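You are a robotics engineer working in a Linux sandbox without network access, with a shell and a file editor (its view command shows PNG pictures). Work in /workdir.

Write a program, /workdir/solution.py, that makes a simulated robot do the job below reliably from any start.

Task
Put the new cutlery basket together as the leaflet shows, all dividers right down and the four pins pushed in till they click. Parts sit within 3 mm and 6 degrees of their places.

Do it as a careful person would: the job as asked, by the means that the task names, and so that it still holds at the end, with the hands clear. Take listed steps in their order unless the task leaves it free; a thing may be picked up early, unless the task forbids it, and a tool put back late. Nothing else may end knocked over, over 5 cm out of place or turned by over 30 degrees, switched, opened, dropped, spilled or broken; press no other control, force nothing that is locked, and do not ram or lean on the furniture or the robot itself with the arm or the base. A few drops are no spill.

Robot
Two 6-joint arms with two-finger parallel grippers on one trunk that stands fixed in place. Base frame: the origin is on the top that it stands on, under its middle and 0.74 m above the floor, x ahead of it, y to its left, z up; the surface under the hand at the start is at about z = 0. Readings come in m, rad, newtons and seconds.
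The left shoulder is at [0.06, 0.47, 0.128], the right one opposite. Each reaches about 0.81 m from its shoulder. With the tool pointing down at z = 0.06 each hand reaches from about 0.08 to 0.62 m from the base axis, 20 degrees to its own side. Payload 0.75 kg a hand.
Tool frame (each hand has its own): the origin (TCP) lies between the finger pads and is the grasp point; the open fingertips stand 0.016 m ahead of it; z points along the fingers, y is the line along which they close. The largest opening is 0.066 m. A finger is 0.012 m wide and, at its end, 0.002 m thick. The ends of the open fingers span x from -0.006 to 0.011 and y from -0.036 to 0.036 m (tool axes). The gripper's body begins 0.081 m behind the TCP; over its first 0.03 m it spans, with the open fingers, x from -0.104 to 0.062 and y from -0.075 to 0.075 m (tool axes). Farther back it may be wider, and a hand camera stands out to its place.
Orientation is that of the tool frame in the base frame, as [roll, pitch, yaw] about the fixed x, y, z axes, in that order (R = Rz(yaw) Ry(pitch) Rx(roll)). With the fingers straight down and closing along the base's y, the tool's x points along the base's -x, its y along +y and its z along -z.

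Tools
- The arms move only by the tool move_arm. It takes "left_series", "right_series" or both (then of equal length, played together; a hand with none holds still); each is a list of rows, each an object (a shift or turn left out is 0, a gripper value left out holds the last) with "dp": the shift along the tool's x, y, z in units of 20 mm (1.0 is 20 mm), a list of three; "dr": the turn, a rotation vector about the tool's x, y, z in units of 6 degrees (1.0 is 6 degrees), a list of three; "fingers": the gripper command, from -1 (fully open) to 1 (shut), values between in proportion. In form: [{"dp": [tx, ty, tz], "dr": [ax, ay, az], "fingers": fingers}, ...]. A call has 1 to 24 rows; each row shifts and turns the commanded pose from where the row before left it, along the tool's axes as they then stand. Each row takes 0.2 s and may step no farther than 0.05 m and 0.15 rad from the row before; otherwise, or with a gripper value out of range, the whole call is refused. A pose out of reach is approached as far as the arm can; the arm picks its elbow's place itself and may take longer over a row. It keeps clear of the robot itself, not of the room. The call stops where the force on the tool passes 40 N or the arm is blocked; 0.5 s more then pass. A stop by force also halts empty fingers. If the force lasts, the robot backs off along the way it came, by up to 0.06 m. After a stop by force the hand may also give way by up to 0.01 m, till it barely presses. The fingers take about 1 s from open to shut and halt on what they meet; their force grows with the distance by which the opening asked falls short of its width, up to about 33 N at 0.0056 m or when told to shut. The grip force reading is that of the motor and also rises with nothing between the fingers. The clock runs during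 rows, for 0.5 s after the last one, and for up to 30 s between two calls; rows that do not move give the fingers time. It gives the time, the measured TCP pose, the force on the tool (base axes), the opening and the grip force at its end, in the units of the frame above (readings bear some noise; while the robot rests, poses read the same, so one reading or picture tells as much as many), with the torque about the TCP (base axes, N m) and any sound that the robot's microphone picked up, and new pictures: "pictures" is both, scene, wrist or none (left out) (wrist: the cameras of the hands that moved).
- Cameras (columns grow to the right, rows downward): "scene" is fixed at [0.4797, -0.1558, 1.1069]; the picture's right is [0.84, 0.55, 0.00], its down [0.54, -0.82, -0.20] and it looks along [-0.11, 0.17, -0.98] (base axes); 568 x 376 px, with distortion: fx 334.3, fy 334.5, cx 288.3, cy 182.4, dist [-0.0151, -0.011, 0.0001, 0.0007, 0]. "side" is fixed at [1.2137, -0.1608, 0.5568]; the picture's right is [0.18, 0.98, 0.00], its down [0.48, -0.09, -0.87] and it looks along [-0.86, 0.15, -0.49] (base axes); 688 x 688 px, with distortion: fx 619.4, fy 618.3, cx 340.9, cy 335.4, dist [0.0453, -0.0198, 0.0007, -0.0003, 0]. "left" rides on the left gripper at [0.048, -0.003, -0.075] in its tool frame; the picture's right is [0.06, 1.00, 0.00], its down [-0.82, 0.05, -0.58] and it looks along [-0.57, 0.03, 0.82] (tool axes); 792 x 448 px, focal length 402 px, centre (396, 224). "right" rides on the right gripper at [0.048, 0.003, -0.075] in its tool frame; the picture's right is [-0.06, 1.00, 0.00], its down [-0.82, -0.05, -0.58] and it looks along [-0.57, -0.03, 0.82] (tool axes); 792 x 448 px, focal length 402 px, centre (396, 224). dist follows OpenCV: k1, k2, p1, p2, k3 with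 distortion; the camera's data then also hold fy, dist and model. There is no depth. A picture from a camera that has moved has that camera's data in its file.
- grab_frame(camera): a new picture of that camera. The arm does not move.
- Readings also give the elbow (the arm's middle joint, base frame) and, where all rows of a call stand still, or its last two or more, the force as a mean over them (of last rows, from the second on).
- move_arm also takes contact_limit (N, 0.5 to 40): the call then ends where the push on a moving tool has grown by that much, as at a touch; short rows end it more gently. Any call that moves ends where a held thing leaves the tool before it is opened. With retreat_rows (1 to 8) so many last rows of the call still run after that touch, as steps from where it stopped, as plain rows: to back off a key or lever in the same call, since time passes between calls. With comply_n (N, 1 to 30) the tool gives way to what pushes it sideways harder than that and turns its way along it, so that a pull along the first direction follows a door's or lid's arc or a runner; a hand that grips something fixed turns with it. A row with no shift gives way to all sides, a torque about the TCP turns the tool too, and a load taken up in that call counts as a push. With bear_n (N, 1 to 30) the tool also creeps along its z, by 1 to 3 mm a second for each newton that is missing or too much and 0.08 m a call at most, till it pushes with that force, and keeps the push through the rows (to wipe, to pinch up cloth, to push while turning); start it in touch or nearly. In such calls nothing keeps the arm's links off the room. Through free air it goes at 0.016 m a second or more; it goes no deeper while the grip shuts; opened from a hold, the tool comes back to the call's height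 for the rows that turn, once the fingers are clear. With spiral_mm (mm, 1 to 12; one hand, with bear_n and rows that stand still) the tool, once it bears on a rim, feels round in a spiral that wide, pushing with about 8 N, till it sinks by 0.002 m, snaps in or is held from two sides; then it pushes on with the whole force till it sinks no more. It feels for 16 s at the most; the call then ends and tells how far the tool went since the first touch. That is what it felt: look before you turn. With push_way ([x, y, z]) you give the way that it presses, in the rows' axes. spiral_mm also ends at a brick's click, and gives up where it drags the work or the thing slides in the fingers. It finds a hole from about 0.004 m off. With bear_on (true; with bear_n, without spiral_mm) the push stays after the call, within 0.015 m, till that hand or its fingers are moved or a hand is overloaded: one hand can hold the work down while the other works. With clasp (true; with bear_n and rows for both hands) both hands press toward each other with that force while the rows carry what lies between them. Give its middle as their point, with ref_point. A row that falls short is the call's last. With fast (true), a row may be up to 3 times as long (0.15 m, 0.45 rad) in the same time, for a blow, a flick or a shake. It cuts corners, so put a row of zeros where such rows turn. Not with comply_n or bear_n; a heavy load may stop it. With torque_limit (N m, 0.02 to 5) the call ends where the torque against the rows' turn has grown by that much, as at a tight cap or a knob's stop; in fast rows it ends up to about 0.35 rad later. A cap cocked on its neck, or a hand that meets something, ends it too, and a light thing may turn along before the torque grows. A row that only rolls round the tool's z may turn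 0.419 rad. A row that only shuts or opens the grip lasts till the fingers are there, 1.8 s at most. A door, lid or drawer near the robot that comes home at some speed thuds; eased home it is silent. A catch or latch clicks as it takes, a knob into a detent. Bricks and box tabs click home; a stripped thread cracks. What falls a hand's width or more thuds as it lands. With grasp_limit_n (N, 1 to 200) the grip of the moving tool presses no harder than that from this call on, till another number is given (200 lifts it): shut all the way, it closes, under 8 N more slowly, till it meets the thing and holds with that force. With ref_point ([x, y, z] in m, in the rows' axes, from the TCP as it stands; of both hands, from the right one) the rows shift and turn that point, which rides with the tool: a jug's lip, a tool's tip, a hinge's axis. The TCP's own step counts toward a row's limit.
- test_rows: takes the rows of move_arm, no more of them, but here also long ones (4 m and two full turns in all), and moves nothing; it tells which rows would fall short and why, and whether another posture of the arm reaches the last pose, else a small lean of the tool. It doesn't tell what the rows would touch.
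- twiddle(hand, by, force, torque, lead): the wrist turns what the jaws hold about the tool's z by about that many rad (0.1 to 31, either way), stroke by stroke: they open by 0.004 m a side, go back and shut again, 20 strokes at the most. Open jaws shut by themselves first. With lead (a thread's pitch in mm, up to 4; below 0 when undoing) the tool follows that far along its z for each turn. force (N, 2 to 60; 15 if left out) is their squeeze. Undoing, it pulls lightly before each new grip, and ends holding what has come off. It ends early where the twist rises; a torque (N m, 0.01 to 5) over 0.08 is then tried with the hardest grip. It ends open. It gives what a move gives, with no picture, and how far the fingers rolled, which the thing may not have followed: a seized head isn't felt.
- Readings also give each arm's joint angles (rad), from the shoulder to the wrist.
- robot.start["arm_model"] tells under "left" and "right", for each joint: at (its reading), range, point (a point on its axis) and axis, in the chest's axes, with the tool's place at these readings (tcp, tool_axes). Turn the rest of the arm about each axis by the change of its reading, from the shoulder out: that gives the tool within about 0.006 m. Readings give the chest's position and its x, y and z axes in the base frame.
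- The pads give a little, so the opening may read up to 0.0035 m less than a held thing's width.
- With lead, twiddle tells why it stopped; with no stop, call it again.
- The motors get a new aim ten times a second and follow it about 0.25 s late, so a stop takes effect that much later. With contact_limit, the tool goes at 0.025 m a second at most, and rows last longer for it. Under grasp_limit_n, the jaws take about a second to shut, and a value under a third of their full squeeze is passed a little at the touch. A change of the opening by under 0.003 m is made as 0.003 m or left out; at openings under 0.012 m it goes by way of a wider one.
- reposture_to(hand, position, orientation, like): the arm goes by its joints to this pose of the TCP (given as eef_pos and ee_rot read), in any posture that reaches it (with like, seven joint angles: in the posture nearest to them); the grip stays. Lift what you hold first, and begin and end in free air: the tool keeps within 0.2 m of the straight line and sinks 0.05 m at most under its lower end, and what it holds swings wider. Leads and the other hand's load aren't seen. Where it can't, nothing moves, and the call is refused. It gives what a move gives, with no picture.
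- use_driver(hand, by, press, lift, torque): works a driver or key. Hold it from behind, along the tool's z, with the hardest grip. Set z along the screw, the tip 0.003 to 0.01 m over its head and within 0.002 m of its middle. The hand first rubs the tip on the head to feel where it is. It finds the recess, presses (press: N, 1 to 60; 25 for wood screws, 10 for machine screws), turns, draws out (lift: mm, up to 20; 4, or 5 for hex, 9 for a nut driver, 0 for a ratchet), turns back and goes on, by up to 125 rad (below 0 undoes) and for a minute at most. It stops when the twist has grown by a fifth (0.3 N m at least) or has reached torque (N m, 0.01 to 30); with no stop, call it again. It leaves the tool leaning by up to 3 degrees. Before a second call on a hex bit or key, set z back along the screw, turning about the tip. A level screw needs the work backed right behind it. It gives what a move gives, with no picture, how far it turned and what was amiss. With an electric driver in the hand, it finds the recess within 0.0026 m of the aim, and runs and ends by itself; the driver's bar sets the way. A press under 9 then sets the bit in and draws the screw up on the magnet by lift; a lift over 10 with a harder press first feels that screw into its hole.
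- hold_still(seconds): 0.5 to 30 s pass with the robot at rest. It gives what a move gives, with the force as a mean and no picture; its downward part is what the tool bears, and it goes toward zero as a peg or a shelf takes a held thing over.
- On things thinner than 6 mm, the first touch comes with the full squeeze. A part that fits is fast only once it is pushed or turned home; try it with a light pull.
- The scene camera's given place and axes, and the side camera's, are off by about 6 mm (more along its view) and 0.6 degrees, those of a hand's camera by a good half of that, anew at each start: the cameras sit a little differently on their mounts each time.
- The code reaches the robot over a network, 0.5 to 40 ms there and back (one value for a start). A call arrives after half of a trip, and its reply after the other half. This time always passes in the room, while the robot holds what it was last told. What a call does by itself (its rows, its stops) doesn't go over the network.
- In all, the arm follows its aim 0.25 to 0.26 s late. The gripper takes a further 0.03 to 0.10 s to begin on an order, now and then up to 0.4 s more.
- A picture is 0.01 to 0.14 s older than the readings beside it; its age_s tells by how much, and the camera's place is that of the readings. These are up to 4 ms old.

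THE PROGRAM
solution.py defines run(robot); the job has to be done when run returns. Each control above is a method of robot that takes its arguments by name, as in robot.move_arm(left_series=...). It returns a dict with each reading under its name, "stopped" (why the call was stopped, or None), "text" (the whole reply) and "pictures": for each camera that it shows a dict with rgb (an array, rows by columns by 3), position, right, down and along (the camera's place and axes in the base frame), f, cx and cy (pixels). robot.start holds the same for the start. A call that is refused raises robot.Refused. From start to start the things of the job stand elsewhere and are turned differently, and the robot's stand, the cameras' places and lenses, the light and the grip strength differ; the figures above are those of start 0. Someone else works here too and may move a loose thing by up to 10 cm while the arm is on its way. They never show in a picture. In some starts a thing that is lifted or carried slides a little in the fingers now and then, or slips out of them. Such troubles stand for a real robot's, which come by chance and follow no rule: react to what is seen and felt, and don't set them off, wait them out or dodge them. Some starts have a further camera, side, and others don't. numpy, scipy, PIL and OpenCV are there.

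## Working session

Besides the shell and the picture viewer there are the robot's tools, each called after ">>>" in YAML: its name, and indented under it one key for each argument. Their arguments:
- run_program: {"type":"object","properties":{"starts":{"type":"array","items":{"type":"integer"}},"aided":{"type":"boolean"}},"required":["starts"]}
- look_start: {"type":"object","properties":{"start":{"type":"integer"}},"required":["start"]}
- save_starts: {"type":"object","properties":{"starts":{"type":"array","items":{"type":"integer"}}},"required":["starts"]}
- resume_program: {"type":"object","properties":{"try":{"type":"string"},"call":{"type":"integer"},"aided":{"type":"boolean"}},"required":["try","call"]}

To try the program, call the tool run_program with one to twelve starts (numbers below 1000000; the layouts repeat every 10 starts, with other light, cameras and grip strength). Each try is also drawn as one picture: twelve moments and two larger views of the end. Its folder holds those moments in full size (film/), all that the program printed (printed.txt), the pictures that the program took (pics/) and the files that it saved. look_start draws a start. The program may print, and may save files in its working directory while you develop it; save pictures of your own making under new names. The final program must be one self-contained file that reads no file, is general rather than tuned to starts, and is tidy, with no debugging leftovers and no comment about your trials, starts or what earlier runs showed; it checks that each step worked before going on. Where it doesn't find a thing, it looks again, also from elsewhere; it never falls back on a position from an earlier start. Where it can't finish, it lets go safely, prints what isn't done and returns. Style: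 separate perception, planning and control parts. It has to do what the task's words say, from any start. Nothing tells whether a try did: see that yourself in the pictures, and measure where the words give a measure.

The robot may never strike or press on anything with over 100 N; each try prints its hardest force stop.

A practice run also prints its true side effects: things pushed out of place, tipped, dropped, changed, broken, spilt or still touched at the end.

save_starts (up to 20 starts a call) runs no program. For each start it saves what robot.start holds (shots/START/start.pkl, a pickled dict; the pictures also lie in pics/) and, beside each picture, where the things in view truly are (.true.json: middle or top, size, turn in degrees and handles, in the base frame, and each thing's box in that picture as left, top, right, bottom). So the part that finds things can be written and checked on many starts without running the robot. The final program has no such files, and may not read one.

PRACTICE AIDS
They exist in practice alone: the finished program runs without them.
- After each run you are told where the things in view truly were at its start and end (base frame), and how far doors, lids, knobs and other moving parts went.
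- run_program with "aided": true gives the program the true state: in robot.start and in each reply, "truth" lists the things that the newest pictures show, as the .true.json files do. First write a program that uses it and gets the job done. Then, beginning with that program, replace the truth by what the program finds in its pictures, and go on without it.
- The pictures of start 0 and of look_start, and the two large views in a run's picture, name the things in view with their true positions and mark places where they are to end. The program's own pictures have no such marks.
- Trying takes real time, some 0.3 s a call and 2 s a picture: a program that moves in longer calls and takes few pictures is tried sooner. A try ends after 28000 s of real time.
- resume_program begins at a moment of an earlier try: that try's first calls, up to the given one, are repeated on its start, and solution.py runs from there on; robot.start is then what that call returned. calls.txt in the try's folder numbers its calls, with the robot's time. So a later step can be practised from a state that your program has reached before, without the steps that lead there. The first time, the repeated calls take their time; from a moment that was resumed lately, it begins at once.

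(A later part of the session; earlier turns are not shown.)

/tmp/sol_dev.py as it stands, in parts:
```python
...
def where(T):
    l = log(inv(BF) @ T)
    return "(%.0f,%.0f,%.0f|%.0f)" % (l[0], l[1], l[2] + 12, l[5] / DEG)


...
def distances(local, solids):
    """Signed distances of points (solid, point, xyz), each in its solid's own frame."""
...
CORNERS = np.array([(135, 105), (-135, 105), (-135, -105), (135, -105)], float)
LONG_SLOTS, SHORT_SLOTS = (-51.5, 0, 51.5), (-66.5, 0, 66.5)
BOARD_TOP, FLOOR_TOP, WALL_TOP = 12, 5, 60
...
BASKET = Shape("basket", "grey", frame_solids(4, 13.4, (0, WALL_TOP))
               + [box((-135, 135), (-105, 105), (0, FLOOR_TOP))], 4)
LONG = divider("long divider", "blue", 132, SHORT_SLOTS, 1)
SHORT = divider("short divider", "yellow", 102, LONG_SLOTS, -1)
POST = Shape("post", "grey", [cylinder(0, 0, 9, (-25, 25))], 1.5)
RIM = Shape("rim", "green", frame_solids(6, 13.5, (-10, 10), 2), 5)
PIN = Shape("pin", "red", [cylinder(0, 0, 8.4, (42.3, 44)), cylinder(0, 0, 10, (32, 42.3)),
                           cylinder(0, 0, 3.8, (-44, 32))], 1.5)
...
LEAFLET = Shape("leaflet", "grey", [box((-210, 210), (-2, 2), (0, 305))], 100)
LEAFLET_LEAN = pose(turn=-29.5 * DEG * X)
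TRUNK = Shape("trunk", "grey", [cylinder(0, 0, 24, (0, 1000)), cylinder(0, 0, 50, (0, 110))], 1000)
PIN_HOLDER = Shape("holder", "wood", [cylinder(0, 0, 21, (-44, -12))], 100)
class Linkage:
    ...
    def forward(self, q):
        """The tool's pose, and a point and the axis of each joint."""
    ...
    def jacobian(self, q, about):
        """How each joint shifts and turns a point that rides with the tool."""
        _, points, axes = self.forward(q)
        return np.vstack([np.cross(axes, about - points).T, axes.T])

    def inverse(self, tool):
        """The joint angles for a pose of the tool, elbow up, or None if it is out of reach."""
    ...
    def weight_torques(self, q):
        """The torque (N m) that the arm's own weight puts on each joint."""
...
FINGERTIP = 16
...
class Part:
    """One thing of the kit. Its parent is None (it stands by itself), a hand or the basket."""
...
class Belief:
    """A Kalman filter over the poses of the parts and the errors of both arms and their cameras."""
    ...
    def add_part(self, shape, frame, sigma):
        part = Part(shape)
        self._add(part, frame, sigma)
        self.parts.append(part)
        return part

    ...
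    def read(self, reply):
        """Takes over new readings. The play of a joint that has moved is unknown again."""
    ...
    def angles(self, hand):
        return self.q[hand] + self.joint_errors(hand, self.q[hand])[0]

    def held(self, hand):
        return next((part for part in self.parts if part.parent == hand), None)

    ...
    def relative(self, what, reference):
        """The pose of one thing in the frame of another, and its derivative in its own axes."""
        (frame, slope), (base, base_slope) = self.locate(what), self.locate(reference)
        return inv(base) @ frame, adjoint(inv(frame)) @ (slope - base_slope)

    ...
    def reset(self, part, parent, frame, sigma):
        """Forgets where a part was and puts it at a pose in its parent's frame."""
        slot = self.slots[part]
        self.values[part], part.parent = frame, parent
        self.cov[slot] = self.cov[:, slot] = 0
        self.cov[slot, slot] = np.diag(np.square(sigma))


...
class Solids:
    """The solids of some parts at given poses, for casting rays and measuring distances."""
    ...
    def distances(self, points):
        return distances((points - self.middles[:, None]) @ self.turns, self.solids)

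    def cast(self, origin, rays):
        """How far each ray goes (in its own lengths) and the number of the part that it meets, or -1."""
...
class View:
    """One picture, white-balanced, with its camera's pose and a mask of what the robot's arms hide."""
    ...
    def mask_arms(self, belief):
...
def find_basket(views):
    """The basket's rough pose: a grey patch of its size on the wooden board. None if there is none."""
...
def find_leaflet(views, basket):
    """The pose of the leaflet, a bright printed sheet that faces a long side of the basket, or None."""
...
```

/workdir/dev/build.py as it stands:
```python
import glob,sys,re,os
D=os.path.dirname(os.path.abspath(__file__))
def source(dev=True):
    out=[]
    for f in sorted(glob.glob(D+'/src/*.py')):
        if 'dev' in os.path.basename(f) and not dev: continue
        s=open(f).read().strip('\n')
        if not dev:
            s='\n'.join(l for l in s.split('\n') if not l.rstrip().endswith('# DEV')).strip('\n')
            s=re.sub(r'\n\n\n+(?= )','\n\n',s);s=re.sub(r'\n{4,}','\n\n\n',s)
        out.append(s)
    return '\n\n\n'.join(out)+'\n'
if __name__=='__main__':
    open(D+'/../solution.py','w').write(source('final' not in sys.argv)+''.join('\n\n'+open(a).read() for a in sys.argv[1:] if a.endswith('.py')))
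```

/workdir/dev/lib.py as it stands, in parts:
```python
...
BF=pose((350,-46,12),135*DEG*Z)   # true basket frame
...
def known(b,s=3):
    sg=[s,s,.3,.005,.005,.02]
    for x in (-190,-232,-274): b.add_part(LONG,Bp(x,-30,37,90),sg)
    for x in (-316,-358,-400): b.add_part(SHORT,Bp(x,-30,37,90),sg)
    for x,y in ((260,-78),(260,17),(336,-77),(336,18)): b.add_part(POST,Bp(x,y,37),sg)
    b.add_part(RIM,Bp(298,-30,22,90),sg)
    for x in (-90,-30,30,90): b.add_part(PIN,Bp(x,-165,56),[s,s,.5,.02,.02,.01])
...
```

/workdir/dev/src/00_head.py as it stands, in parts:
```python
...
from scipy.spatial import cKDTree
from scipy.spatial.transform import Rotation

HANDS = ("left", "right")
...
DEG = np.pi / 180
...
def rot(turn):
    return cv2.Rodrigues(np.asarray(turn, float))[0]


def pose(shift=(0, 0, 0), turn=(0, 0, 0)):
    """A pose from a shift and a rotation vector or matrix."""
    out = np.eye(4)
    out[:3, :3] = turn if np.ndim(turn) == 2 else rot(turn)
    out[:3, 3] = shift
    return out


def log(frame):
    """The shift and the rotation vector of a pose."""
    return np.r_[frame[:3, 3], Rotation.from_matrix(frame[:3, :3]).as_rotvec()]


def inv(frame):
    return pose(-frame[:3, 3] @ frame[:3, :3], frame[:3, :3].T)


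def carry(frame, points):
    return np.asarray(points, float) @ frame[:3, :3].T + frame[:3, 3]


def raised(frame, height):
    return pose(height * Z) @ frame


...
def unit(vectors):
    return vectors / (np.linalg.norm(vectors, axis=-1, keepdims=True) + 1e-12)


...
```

View /workdir/start0/pics/000_side.png

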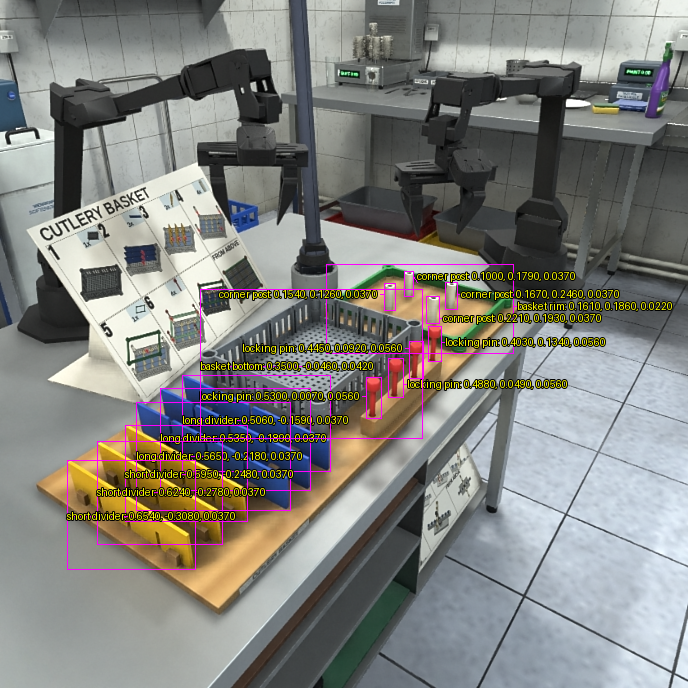

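View /workdir/start0/pics/000_scene.png

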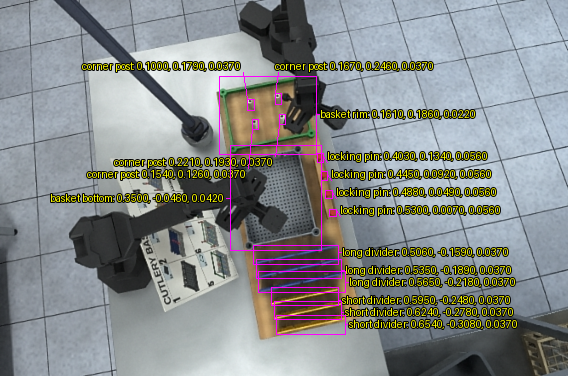

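```bash
cd /workdir && cat > dev/src/30_plan.py <<'EOF'
# ======================================================================================
# Planning: grips, routes and viewpoints, all in true joint angles
# ======================================================================================

def leaning(yaw, tilt):
    """The tool's axes with the fingers pointing down and leaning by tilt toward the heading yaw."""
    return rot(yaw * Z) @ rot(-tilt * Y) @ np.diag([-1.0, 1, -1])


class Handling:
    """How one kind of part is gripped and seated.

    seats: its poses in the basket's frame; holds: (cost, pose of the tool in the part's frame);
    width and opening: of the fingers; entry: the way from first engagement down to the seat;
    slack: how far its underside may be off, along and about its axes (mm, degrees), when it goes in.
    """

    def __init__(self, shape, seats, holds, width, opening, entry, slack):
        self.shape, self.seats, self.holds = shape, seats, holds
        self.width, self.opening, self.entry = width, opening, entry
        self.slack = np.array(slack) * np.repeat([1, DEG], 3)
        self.turns = [pose(turn=angle * DEG * Z) for angle in range(0, 360, 15 if shape.is_round else 180)]
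        self.foot = pose(-shape.half[2] * Z)


def holds(places, tilts):
    """Ways to hold a part from rows of cost, grasp point and heading; leaning costs extra."""
    return [(cost + (tilt / 35) ** 2, pose(point, leaning(yaw * DEG, tilt * DEG)))
            for cost, point, yaw in places for tilt in tilts]


def corner_seats(height):
    return [pose((*corner, height)) for corner in CORNERS]


STEPS = [
    Handling(LONG, [pose((0, y, FLOOR_TOP + 25)) for y in LONG_SLOTS],
             holds([(abs(x) / 30, (x, 0, 19), 0) for x in (-45, -20, 20, 45)], range(-10, 51, 10)),
             width=4, opening=26, entry=55, slack=(1.2, 0.8, 4, 2, 0.9, 0.3)),
    Handling(SHORT, [pose((x, 0, FLOOR_TOP + 25), np.pi / 2 * Z) for x in SHORT_SLOTS],
             holds([(0, (x, 0, 19), 0) for x in (-26, 26)], range(-10, 51, 10)),
             width=4, opening=26, entry=55, slack=(1.0, 0.8, 4, 2, 1.0, 0.4)),
    Handling(POST, corner_seats(65), holds([(0, (0, 0, 19), 0)], range(0, 61, 10)),
             width=18, opening=40, entry=20, slack=(0.6, 0.6, 4, 1.5, 1.5, 30)),
    Handling(RIM, [pose(90 * Z)],
             holds([(0, (0, 105, 11), yaw) for yaw in (0, 180)] + [(1, (135, 0, 11), yaw) for yaw in (90, 270)],
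                   range(0, 41, 10)),
             width=6, opening=28, entry=10, slack=(0.7, 0.7, 4, 0.7, 0.6, 0.25)),
    Handling(PIN, corner_seats(68), holds([(0, (0, 0, 39), 0)], range(0, 71, 10)),
             width=20, opening=40, entry=76, slack=(0.7, 0.7, 4, 1.2, 1.2, 30)),
]
HANDLING = {handling.shape.name: handling for handling in STEPS}
APPROACH = 55


def hand_spheres(gap):
    """Rows of middle and radius that cover the gripper and its camera, in the tool's frame."""
    rows = [(0, y, -100, 24) for y in (-55, -28, 0, 28, 55)] + [(x, 0, -100, 25) for x in (-80, -45)]
    rows += [(48, 0, -92, 24), (48, 0, -120, 26), (0, 0, -135, 36), (0, 0, -170, 34)]
    for back in (1, 5, 10, 16, 24, 34, 46, 61, 78):
        radius = 1 + 0.21 * back
        for x in np.linspace(radius - 5 - 0.16 * back, 6 + 0.2 * back - radius, 3 if back < 16 else 2):
            rows += [(x, side * (gap / 2 + radius), FINGERTIP - back, radius) for side in (-1, 1)]
    return np.array(rows, float)


def arm_spheres(link, q, hand):
    """Spheres that cover the upper arm (the first UPPER_SPHERES), the forearm and the given hand."""
    tool, points, axes = link.forward(q)
    crank = rot(-np.arctan2(link.CRANK, link.UPPER) * axes[1]) @ (points[2] - points[1]) * 0.98
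    upper = np.c_[points[1] + np.linspace(0, 1, UPPER_SPHERES)[:, None] * crank, np.full(UPPER_SPHERES, 12)]
    fore = np.c_[np.linspace(points[2], points[4], 9), [35] + [28] * 7 + [34]]
    return np.vstack([upper, fore, np.c_[carry(tool, hand[:, :3]), hand[:, 3]]])


UPPER_SPHERES = 16


def sphere_gaps(spheres, others):
    return (cdist(spheres[:, :3], others[:, :3]) - others[:, 3]).min(1) - spheres[:, 3]


class Room:
    """One arm, with what it holds, among the things that it has to keep clear of."""
    MARGIN, ARM_MARGIN, LEAFLET_MARGIN = 18, 25, 14

    def __init__(self, belief, fixtures, hand, gap=None, leave_out=None, other_arm=None):
        self.link, self.other_arm = belief.links[hand], other_arm
        parts = [part for part in belief.parts if part.parent != hand and part is not leave_out]
        self.solids = Solids(fixtures + [(part, belief.pose(part)) for part in parts]
                             + [(Part(PIN_HOLDER), belief.pose(part)) for part in belief.parts
                                if part.shape is PIN and part.parent is None])
        is_leaflet = np.array([part.shape is LEAFLET for part in self.solids.owners])[self.solids.owner]
        self.margins = self.LEAFLET_MARGIN * is_leaflet[:, None]
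        self.hand = hand_spheres(belief.gap[hand] if gap is None else gap)
        load = belief.held(hand)
        if load is not None and load is not leave_out:
            points = carry(belief.relative(load, hand)[0], load.shape.points[::len(load.shape.points) // 90 + 1])
            self.hand = np.vstack([self.hand, np.c_[points, np.zeros(len(points))]])

    def usable(self, q):
        """Whether a posture keeps away from the joints' ends and from a straight elbow or wrist."""
        return (q is not None and q[2] > 0.55 and q[4] > 0.35
                and np.all(q > self.link.limits[:, 0] + 0.15) and np.all(q < self.link.limits[:, 1] - 0.15))

    def spheres(self, q):
        return arm_spheres(self.link, q, self.hand)

    def gaps(self, spheres):
        """How far each sphere keeps from the things, the board, its own upper arm and the other arm."""
        gaps = np.minimum((self.solids.distances(spheres[:, :3]) - self.margins).min(0), spheres[:, 2] - BOARD_TOP)
        gaps -= spheres[:, 3]
        hand, own = slice(-len(self.hand), None), np.vstack([spheres[:UPPER_SPHERES], np.r_[self.link.shoulder - 60 * Z, 70]])
        gaps[hand] = np.minimum(gaps[hand], sphere_gaps(spheres[hand], own) - 2 * self.ARM_MARGIN)
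        if self.other_arm is not None:
            gaps = np.minimum(gaps, sphere_gaps(spheres, self.other_arm) - self.ARM_MARGIN)
        return gaps

    def effort(self, tools):
        """How awkward it is for the arm to take these poses of the tool; infinite if it cannot."""
        postures = [self.link.inverse(tool) for tool in tools]
        if not all(self.usable(q) for q in postures):
            return np.inf
        clearance = min(self.gaps(self.spheres(q)).min() for q in postures)
        if clearance < 1:
            return np.inf
        q = postures[0]
        return 3 / clearance + 0.8 * q[3] ** 2 + 0.05 * q[5] ** 2 + 0.15 / (q[2] - 0.45) + 0.15 / (q[4] - 0.25)

    def steps(self, corners):
        """Postures along straight lines in the joints' space, about 25 mm of the tool's way apart."""
        path = [corners[0]]
        for a, b in zip(corners, corners[1:]):
            way = max(np.linalg.norm((self.link.jacobian(q, self.link.forward(q)[0][:3, 3]) @ (b - a)).reshape(2, 3), axis=1)
                      @ (1, 150) for q in (a, (a + b) / 2, b))
            path += list(np.linspace(a, b, int(way / 25) + 2)[1:])
        return path

    def route(self, start, goal):
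        """A clear way between two postures, or None. Near its ends it may pass as close as they do."""
        ends = [(spheres[:, :3], self.gaps(spheres)) for spheres in map(self.spheres, (start, goal))]

        def clear(q):
            spheres = self.spheres(q)
            needed = np.min([gaps - 1 + 0.2 * np.linalg.norm(spheres[:, :3] - places, axis=1) for places, gaps in ends], 0)
            return np.all(self.gaps(spheres) >= np.minimum(needed, self.MARGIN))

        def detours():
            yield []
            for lift in (0.1, 0.2, 0.35, 0.55):
                for up in (np.array([0, -1, 0, 0, 0, 0]), np.array([0, -0.6, -1, 0, 1, 0])):
                    yield from ([(start + goal) / 2 + lift * up], [start + lift * up], [goal + lift * up],
                                [start + lift * up, goal + lift * up])
            rng = np.random.default_rng(0)
            for _ in range(400):
                yield list(np.array([start, goal]) + rng.normal((0, -0.3, -0.1, 0, 0, 0), 0.3, (2, 6)))

        for vias in detours():
            if all(self.usable(q) and clear(q) for q in vias):
                path = self.steps([start, *vias, goal])
                if all(clear(q) for q in path[1:-1:3] + path[2:-1:3] + path[3:-1:3]):
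                    return path[1:]
        return None


class Planner:
    """Chooses hands, grips and viewpoints from what the filter holds."""

    def __init__(self, belief):
        self.belief, self.basket = belief, None
        self.fixtures = [(Part(TRUNK), np.eye(4))]

    def room(self, hand, **options):
        return Room(self.belief, self.fixtures, hand, **options)

    def body(self, hand, postures=None):
        """The spheres of an arm and its load, as it stands or in all of the given postures."""
        room = self.room(hand)
        return np.vstack([room.spheres(q) for q in postures or [self.belief.angles(hand)]])

    def rest(self, hand):
        """A posture straight ahead of the shoulder, high above the table."""
        link = self.belief.links[hand]
        return link.inverse(pose(link.shoulder + (300, 0, 230), leaning(0, 15 * DEG)))

    @staticmethod
    def best_turn(room, handling, frame, hold, lift):
        """The effort and the turn with which a part that lies at frame is best held like this."""
        efforts = [room.effort([tool, raised(tool, lift), tool @ pose(-APPROACH * Z)])
                   for tool in (frame @ turn @ hold for turn in handling.turns)]
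        return min(efforts), handling.turns[int(np.argmin(efforts))]

    def seat_turn(self, hand, part, seat, hold):
        handling = HANDLING[part.shape.name]
        room = self.room(hand, gap=handling.width + 12, leave_out=part)
        return self.best_turn(room, handling, self.belief.pose(self.basket) @ seat, hold, handling.entry + 15)

    def grip_turn(self, hand, part, hold):
        handling = HANDLING[part.shape.name]
        room = self.room(hand, gap=handling.opening, leave_out=part)
        return self.best_turn(room, handling, self.belief.pose(part), hold, self.lift(part))

    def lift(self, part):
        """How far a part has to rise before it is free."""
        return HANDLING[part.shape.name].entry + 15 if part.parent is self.basket else 60

    def transfers(self, parts, seats):
        """For each seat the best (cost, part, hand, hold, seat) with which one of the parts gets there, or None."""
        best = [None] * len(seats)
        for hand, (cost, hold) in itertools.product(HANDS, HANDLING[parts[0].shape.name].holds):
            seating = [self.seat_turn(hand, parts[0], seat, hold)[0] for seat in seats]
            for part in parts if np.isfinite(seating).any() else []:
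                gripping, turn = self.grip_turn(hand, part, hold)
                for k, total in enumerate(cost + gripping + np.array(seating)):
                    if total < (best[k][0] if best[k] else np.inf):
                        best[k] = total, part, hand, turn @ hold, seats[k]
        return best

    def viewpoints(self, hand, points, other_arm, across=None, distance=220, elevation=50):
        """Postures from which a hand's camera sees some points well, as (cost, posture), the best first.

        across: a level direction that is best seen from the side.
        """
        room, now = self.room(hand, other_arm=other_arm), self.belief.angles(hand)
        eye, middle, found = self.belief.relative((hand, "eye"), hand)[0], points.mean(0), []
        line_of_sight = eye[:3, :3] @ unit(np.array([0, -0.22, 1]))
        squint = np.arctan2(-line_of_sight[0], line_of_sight[2])
        postures = [now]
        for yaw, rise, far in itertools.product(range(0, 360, 15), (30, 45, 60, 75), (180, 240, 310, 400, 500)):
            turn = leaning(yaw * DEG, (90 - rise) * DEG - squint)
            postures.append(room.link.inverse(pose(middle - turn @ (far * line_of_sight + eye[:3, 3]), turn)))
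        for q in filter(room.usable, postures):
            if room.gaps(room.spheres(q)).min() < room.MARGIN:
                continue
            camera = room.link.forward(q)[0] @ eye
            seen, rays = carry(inv(camera), points), points - camera[:3, 3]
            inside = (np.abs(seen[:, :2] + (0, 0.15) * seen[:, 2:]) < (0.85, 0.38) * seen[:, 2:]).all(1)
            sight = camera[:3, 3] + np.linspace(0.2, 0.9, 12)[:, None, None] * rays
            open_air = sphere_gaps(np.c_[sight.reshape(-1, 3), np.zeros(12 * len(rays))], other_arm) > 4
            visible = inside & open_air.reshape(12, -1).all(0) & (room.solids.cast(camera[:3, 3], rays)[0] > 0.9)
            way = middle - camera[:3, 3]
            cost = (4 * (1 - visible.mean()) + 1.5 * abs(np.log(np.linalg.norm(way) / distance))
                    + abs(np.arcsin(-unit(way)[2]) / DEG - elevation) / 40 + 0.3 * q[3] ** 2
                    + 0.15 * np.linalg.norm(q - now) + 0.3 * (q is not now))
            if across is not None:
                cost += 1.2 * (unit(way[:2]) @ unit(across[:2])) ** 2
            if visible.mean() > 0.3:
                found.append((cost, q))
        return sorted(found, key=lambda entry: entry[0])
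EOF
sed -i 's/^from scipy.spatial.transform import Rotation/from scipy.spatial.distance import cdist\nfrom scipy.spatial.transform import Rotation/' dev/src/00_head.py
cat > dev/t3.py <<'EOF'
from lib import *
import json
os.environ['LOUD']=''
def world(n):
    s=pickle.load(open(f'/workdir/shots/{n}/start.pkl','rb'));b=Belief(s);V=[View(s['pictures']['scene'])]
    V[0].mask_arms(b);T=find_basket(V);F=find_leaflet(V,T)
    F=pose(BF[:3,3]-T[:3,3])@F
    P=Planner(b);P.basket=b.add_part(BASKET,BF,[.1]*3+[.001]*3);known(b);P.fixtures.append((Part(LEAFLET),F))
    return s,b,P,F
if __name__=='__main__':
  for n in map(int,sys.argv[1:]):
    s,b,P,F=world(n);print('start',n,where(F@inv(LEAFLET_LEAN)))
    for H in STEPS:
        seats=list(H.seats);t=time.time()
        while seats:
            loose=[p for p in b.parts if p.shape is H.shape and p.parent is None]
            R=P.transfers(loose,seats)
            if any(r is None for r in R): print('  none for',[s_[:2,3] for s_,r in zip(seats,R) if r is None])
            R=[r for r in R if r]
            if not R: break
            c,p,h,hold,seat=max(R,key=lambda r:r[0])
            e,turn=P.seat_turn(h,p,seat,hold);q0=b.links[h].inverse(b.pose(p)@hold);q1=b.links[h].inverse(BF@seat@turn@hold)
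            print('  %s %s %s -> %s cost %.1f tilt %.0f'%(H.shape.name[:5],h[0],where(b.pose(p)),seat[:2,3],c,np.degrees(np.arccos(-hold[2,2]))),hold[:2,3],q0,q1)
            b.reset(p,P.basket,seat@turn,[.1]*3+[.001]*3);seats=[x for x in seats if x is not seat]
        print('  t %.1f'%(time.time()-t))
EOF
cd dev && python3 t3.py 9 3; python3 -c "
import pickle,numpy as np
s=pickle.load(open('/workdir/shots/1/start.pkl','rb'));print(np.array(s['arm_model']['left']['range']).round(2).tolist());print(s.keys())"
```

```text
start 9 (1,215,0|-2)
  none for [array([  0. , -51.5])]
  long  r (-190,-30,37|90) -> [0. 0.] cost 2.1 tilt 10 [20. -0.] [ 0.59  0.55  1.37  0.04  1.06 -0.21] [ 0.86  0.6   1.26  0.18  1.28 -1.54]
  none for [array([  0. , -51.5])]
  long  r (-232,-30,37|90) -> [ 0.  51.5] cost 1.9 tilt 10 [20. -0.] [ 0.51  0.58  1.31  0.05  1.09 -0.3 ] [ 0.87  0.43  1.55  0.19  1.16 -1.56]
  none for [array([  0. , -51.5])]
  t 1.3
  short r (-316,-30,37|90) -> [66.5  0. ] cost 1.8 tilt 20 [26. -0.] [ 0.32  0.57  1.36  0.2   0.91 -0.56] [ 1.16  0.4   1.63 -0.18  0.8   0.48]
  short r (-358,-30,37|90) -> [-66.5   0. ] cost 1.8 tilt 20 [26. -0.] [ 0.25  0.64  1.24  0.21  0.98 -0.63] [ 0.85  0.31  1.77 -0.04  0.71  0.09]
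  short r (-400,-30,37|90) -> [0. 0.] cost 3.0 tilt 30 [26. -0.] [ 0.14  0.65  1.27  0.42  0.83 -0.86] [ 1.03  0.28  1.87 -0.26  0.49  0.45]
  t 0.5
  post r (260,17,37|0) -> [-135. -105.] cost 2.3 tilt 30 [0. 0.] [ 1.44  0.62  1.31 -0.1   0.69  0.19] [ 0.71  0.61  1.2   0.05  0.81 -0.11]
  post r (336,18,37|0) -> [-135.  105.] cost 3.4 tilt 40 [0. 0.] [ 1.5   0.71  1.22  0.1   0.51 -0.14] [ 0.47  0.55  1.38  0.45  1.75 -2.45]
  post l (336,-77,37|0) -> [135. 105.] cost 1.1 tilt 0 [0. 0.] [ 1.13 -0.17  2.38 -0.    0.94  0.08] [ 1.33  0.58  1.17 -0.    1.4  -0.24]
  post l (260,-78,37|0) -> [ 135. -105.] cost 1.1 tilt 0 [0. 0.] [ 1.04  0.04  2.13 -0.    0.97 -0.  ] [ 0.91  0.33  1.57 -0.    1.24 -0.4 ]
  t 6.9
  rim l (298,-30,22|90) -> [0. 0.] cost 1.8 tilt 10 [  0. 105.] [ 1.03  0.28  1.89  0.21  0.94 -1.45] [ 0.89  0.7   0.91 -0.02  1.36  0.1 ]
  t 0.2
  none for [array([-135.,  105.]), array([-135., -105.])]
  pin l (90,-165,56|0) -> [135. 105.] cost 2.0 tilt 0 [0. 0.] [ 0.77  0.47  1.35 -0.    1.32 -0.53] [ 1.33  0.56  1.11 -0.    1.47 -0.24]
  none for [array([-135.,  105.]), array([-135., -105.])]
  pin l (30,-165,56|0) -> [ 135. -105.] cost 2.1 tilt 0 [0. 0.] [ 0.78  0.71  0.93 -0.    1.5  -0.79] [ 0.91  0.31  1.52 -0.    1.31 -0.66]
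  none for [array([-135.,  105.]), array([-135., -105.])]
  t 3.7
start 3 (-110,158,0|4)
  long  r (-190,-30,37|90) -> [  0.  -51.5] cost 2.5 tilt 10 [20. -0.] [ 0.59  0.55  1.37  0.04  1.06 -0.21] [ 0.86  0.82  0.86  0.18  1.45 -1.52]
  long  r (-232,-30,37|90) -> [0. 0.] cost 1.9 tilt 0 [20. -0.] [ 0.52  0.7   1.08  0.    1.36 -0.26] [ 0.93  0.61  1.23  0.    1.31 -1.42]
  long  r (-274,-30,37|90) -> [ 0.  51.5] cost 1.9 tilt 10 [20. -0.] [ 0.43  0.63  1.22  0.07  1.13 -0.38] [ 0.87  0.43  1.54  0.19  1.16 -1.56]
  t 1.6
  short r (-316,-30,37|90) -> [66.5  0. ] cost 1.4 tilt 10 [26. -0.] [ 0.35  0.67  1.15  0.08  1.16 -0.46] [ 1.13  0.49  1.45 -0.07  1.04  0.38]
  short r (-358,-30,37|90) -> [-66.5   0. ] cost 1.8 tilt 20 [26. -0.] [ 0.25  0.64  1.23  0.21  0.98 -0.63] [ 0.85  0.31  1.76 -0.04  0.71  0.09]
  short r (-400,-30,37|90) -> [0. 0.] cost 3.2 tilt 30 [26. -0.] [ 0.14  0.65  1.27  0.42  0.83 -0.86] [ 1.03  0.28  1.87 -0.26  0.49  0.44]
  t 0.5
  post r (260,17,37|0) -> [-135.  105.] cost 2.4 tilt 30 [0. 0.] [ 1.38  0.63  1.31  0.15  0.7  -0.28] [ 0.51  0.45  1.46  0.36  1.61 -2.43]
  post l (336,18,37|0) -> [-135. -105.] cost 4.1 tilt 50 [0. 0.] [ 1.22  0.47  1.76  0.33  1.73 -2.8 ] [ 0.88  0.83  0.95 -0.16  0.5   0.2 ]
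  post l (336,-77,37|0) -> [135. 105.] cost 1.1 tilt 0 [0. 0.] [ 1.13 -0.17  2.38 -0.    0.94  0.08] [ 1.33  0.58  1.17 -0.    1.4  -0.24]
  post l (260,-78,37|0) -> [ 135. -105.] cost 1.1 tilt 0 [0. 0.] [ 1.04  0.04  2.13 -0.    0.97 -0.  ] [ 0.91  0.33  1.57 -0.    1.24 -0.4 ]
  t 6.6
  rim l (298,-30,22|90) -> [0. 0.] cost 1.8 tilt 10 [  0. 105.] [ 1.03  0.28  1.89  0.21  0.94 -1.45] [ 0.89  0.7   0.91 -0.02  1.36  0.1 ]
  t 0.2
  pin r (-30,-165,56|0) -> [-135.  105.] cost 5.4 tilt 40 [0. 0.] [ 0.9   0.76  0.99 -0.12  0.69  0.18] [ 0.94  0.46  1.45 -0.53  1.7   2.3 ]
  pin r (-90,-165,56|0) -> [-135. -105.] cost 4.3 tilt 40 [0. 0.] [ 0.79  0.75  1.02 -0.01  0.67  0.01] [ 0.88  0.64  1.13 -0.64  0.98  1.14]
  pin l (90,-165,56|0) -> [135. 105.] cost 2.0 tilt 0 [0. 0.] [ 0.77  0.47  1.35 -0.    1.32 -0.53] [ 1.33  0.56  1.11 -0.    1.47 -0.24]
  pin l (30,-165,56|0) -> [ 135. -105.] cost 2.1 tilt 0 [0. 0.] [ 0.78  0.71  0.93 -0.    1.5  -0.8 ] [ 0.91  0.31  1.52 -0.    1.31 -0.66]
  t 5.3
[[-3.05, 3.05], [-1.82, 1.22], [0.0, 0.0], [0.03, 3.11], [-3.05, 3.05], [-1.83, 2.2], [-3.05, 3.05]]
dict_keys(['stopped', 'text', 't', 'left_eef_pos', 'left_ee_rot', 'left_force', 'left_moment', 'left_finger_gap', 'left_grip_force', 'left_joint angles', 'left_elbow', 'right_eef_pos', 'right_ee_rot', 'right_force', 'right_moment', 'right_finger_gap', 'right_grip_force', 'right_joint angles', 'right_elbow', 'chest position', 'chest axes', 'pictures', 'arm_model'])
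```

```bash
cd /workdir/dev && cat > /tmp/f.py <<'EOF'
import sys;sys.path.insert(0,'/workdir/dev')
from lib import *
for run,n in (('003_start1',1),('005_start9',9)):
  L=pickle.load(open(f'/workdir/runs/{run}/log.pkl','rb'));st=pickle.load(open(f'/workdir/shots/{n}/start.pkl','rb'))
  b=Belief(st)
  for H in HANDS:
    rows=[];pq=None
    for e in L:
        h,qc,r=e[:3]
        if h!=H or r['stopped'] or 'reach' in r['text'] or 'other arm' in r['text']: continue
        b.read(r);q=b.q[h]
        if pq is not None: rows.append((qc-q,q-pq,b.links[h].weight_torques(q)))
        pq=q
    if len(rows)<8: continue
    E,D,T=np.array(rows).transpose(1,0,2)
    for j in range(6):
        m=(np.abs(D[:,j])>.003)&(np.abs(E[:,j])<.08)
        s=np.sign(D[m,j]);A=np.c_[T[m,j],s,s*np.abs(T[m,j]),np.ones(m.sum())]
        if m.sum()<8: continue
        x=np.linalg.solve(A.T@A+.01*np.eye(4),A.T@E[m,j]*1000);res=E[m,j]*1000-A@x
        big=np.abs(D[m,j])>.05
        print(run[:3],H[0],j,m.sum(),x,'rms big %.1f small %.1f'%(res[big].std(),res[~big].std()),'T',T[m,j].min().round(2),T[m,j].max().round(2))
print(L[5][2]['text'])
EOF
python3 /tmp/f.py 2>&1 | grep -v Warn
```

```text
  ret = _var(a, axis=axis, dtype=dtype, out=out, ddof=ddof,
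  arrmean = um.true_divide(arrmean, div, out=arrmean,
  ret = ret.dtype.type(ret / rcount)
003 l 0 36 [0.   3.6  0.   0.33] rms big 4.1 small 3.0 T 0.0 0.0
003 l 1 42 [-2.96  2.18  1.79 16.44] rms big 4.7 small 3.4 T 1.96 8.01
003 l 2 52 [-5.44 -9.55  4.65  7.6 ] rms big 8.7 small 4.0 T 2.99 3.96
003 l 3 37 [ 0.94  2.18 10.29  0.24] rms big 7.9 small 3.7 T -0.51 0.06
003 l 4 44 [-2.62  1.78 16.36  7.26] rms big 5.9 small 3.5 T -0.07 0.49
003 l 5 38 [0.   5.06 0.   0.71] rms big 8.3 small 5.5 T -0.0 0.0
003 r 0 28 [ 0.    2.78  0.   -4.03] rms big 2.7 small 2.5 T 0.0 0.0
003 r 1 27 [  2.79  24.78  -2.19 -38.09] rms big 5.4 small 7.5 T 5.94 8.43
003 r 2 42 [-8.74 -0.85  2.11 21.36] rms big 10.4 small 4.5 T 3.42 3.95
003 r 3 30 [-18.45   0.28  14.43  20.75] rms big 1.5 small 2.1 T -0.16 0.14
003 r 4 37 [17.09 -1.78 32.68  2.42] rms big 4.9 small 4.2 T -0.1 0.33
003 r 5 37 [ 0.    4.89  0.   -6.96] rms big 4.9 small 3.1 T -0.0 0.0
005 l 0 39 [ 0.    3.15  0.   -9.68] rms big 0.9 small 12.6 T 0.0 0.0
005 l 1 14 [-2.97 13.43 -0.62  0.85] rms big 1.6 small 2.8 T 3.56 6.13
005 l 2 28 [-3.84 -4.03  2.76  5.28] rms big 1.7 small 3.0 T 3.63 3.75
005 l 3 53 [299.23   2.53 -18.24 -13.9 ] rms big nan small 19.0 T -0.02 0.02
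005 l 4 34 [-34.01  -0.27  14.88   1.61] rms big 3.7 small 3.5 T -0.01 0.12
005 l 5 50 [ -0.    -0.95   0.   -17.75] rms big 0.0 small 20.6 T -0.0 0.0
005 r 0 23 [ 0.    3.26  0.   -1.66] rms big 0.0 small 2.3 T 0.0 0.0
005 r 1 25 [-1.63 -6.83  2.59 -9.16] rms big 2.8 small 3.3 T 4.97 8.58
005 r 2 33 [ -3.6  -17.5    6.74   5.74] rms big 10.5 small 6.8 T 3.45 3.68
005 r 3 34 [17.42  1.65  7.66  0.09] rms big nan small 2.6 T -0.02 0.02
005 r 4 42 [24.02  1.13  2.59 -1.26] rms big 6.4 small 4.1 T -0.05 0.1
005 r 5 24 [-0.    4.78 -0.   -1.16] rms big 0.5 small 3.0 T -0.0 0.0
t: 60.4
left_eef_pos: [0.3211, 0.1207, 0.1481]
left_ee_rot: [-3.124, 0.108, 2.201]
left_force: [-0.6, 1.0, 1.6]
left_moment: [0.04, -0.04, -0.16]
left_finger_gap: 0.066
left_grip_force: 0.1
left_joint angles: [0.92, 0.211, 0.0, 1.569, 0.021, 1.253, -0.028]
left_elbow: [0.133, 0.374, 0.409]
right_eef_pos: [0.3504, -0.134, 0.179]
right_ee_rot: [-3.137, -0.068, -2.342]
right_force: [-0.7, -2.6, 1.3]
right_moment: [0.04, -0.06, -0.01]
right_finger_gap: 0.066
right_grip_force: 0.1
right_joint angles: [0.859, 0.347, 0.0, 1.264, -0.002, 1.6, 0.059]
right_elbow: [0.163, -0.3499, 0.39]
left joints allow a turn about the tool's z of: [2.967, -2.967]
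chest position: [0.0002, -0.0, 0.1279]
chest axes: [[1.0, 0.0, 0.0], [0.0, 1.0, 0.0], [0.0, 0.0, 1.0]]
```

```bash
cd /workdir/dev && cat > /tmp/f.py <<'EOF'
import pickle
seen=set()
for run in ('002_start1','003_start1','005_start9'):
  L=pickle.load(open(f'/workdir/runs/{run}/log.pkl','rb'))
  for e in L:
    r=e[2] if isinstance(e,tuple) and len(e)>2 else e[-1] if isinstance(e,tuple) else e
    ex=[l for l in r['text'].split('\n') if not l.startswith(('t:','left_','right_','chest','left joints','right joints'))]
    k=str(ex)[:50]
    if ex and k not in seen: seen.add(k);print(run,r['stopped'],ex,[k for k in r if not k.startswith(('left_','right_','chest'))])
EOF
python3 /tmp/f.py | cut -c1-600 | head -20; head -5 ../runs/005_start9/calls.txt | cut -c1-200; cat ../runs/004_start1/printed.txt | tail -12 | cut -c1-300
```

```text
002_start1 None ['left hand out of reach, approached as far as the arm can: row 5 (row 5: the arm is stretched; short by 0.008 m and 0.105 rad)'] ['stopped', 'text', 't', 'left hand out of reach, approached as far as the arm can', "left joints allow a turn about the tool's z of", 'truth', 'pictures']
002_start1 None ["left hand out of reach, approached as far as the arm can: row 9 (row 9: the arm would meet the robot's body; short by 0.027 m and 0.087 rad)"] ['stopped', 'text', 't', 'left hand out of reach, approached as far as the arm can', "left joints allow a turn about the tool's z of", 'truth', 'pictures']
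002_start1 None ['the right upper arm leant on something, up to 10 N'] ['stopped', 'text', 't', "right joints allow a turn about the tool's z of", 'the right upper arm leant on something, up to 10 N', 'truth', 'pictures']
005_start9 None ['the right wrist leant on something, up to 5 N'] ['stopped', 'text', 't', "left joints allow a turn about the tool's z of", 'the right wrist leant on something, up to 5 N']
005_start9 None ['the right wrist leant on something, up to 4 N'] ['stopped', 'text', 't', "left joints allow a turn about the tool's z of", 'the right wrist leant on something, up to 4 N']
005_start9 None ['the right upper arm leant on something, up to 5 N'] ['stopped', 'text', 't', "right joints allow a turn about the tool's z of", 'the right upper arm leant on something, up to 5 N']
005_start9 stopped in row 3 (right hand): the arm was blocked (upper arm on something outside); the commanded pose is now the measured one ['the right upper arm leant on something, up to 43 N', 'hardest press of base, trunk or arm so far: 43 N', 'stops so far: 1', 'stopped in row 3 (right hand): the arm was blocked (upper arm on something outside); the commanded pose is now the measured one'] ['stopped', 'text', 't', "right joints allow a turn about the tool's z of", 'the right upper arm leant on something, up to 43 N', 'hardest press of base, trunk or arm so far', 'stops so far', 'stopped in 
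005_start9 stopped in row 2 (right hand): the arm was blocked (upper arm on something outside); the commanded pose is now the measured one ['the right upper arm leant on something, up to 17 N', 'hardest press of base, trunk or arm so far: 43 N', 'stops so far: 2', 'stopped in row 2 (right hand): the arm was blocked (upper arm on something outside); the commanded pose is now the measured one'] ['stopped', 'text', 't', "right joints allow a turn about the tool's z of", 'the right upper arm leant on something, up to 17 N', 'hardest press of base, trunk or arm so far', 'stops so far', 'stopped in 
1 0.9 s reposture_to
2 1.7 s reposture_to
3 4.1 s move_arm
4 5.0 s move_arm
5 9.6 s move_arm
  File "solution.py", line 81, in run
    r=A.send(rows);E.append(err(r));Q.append(perr(r))
  File "solution.py", line 46, in send
    r=s.r.move_arm(**{s.h+'_series':rows[:24]},**kw);rows=rows[24:]
    return self._answer()
           ~~~~~~~~~~~~^^
Refused: row 1 steps farther than a row can; nothing moved
```

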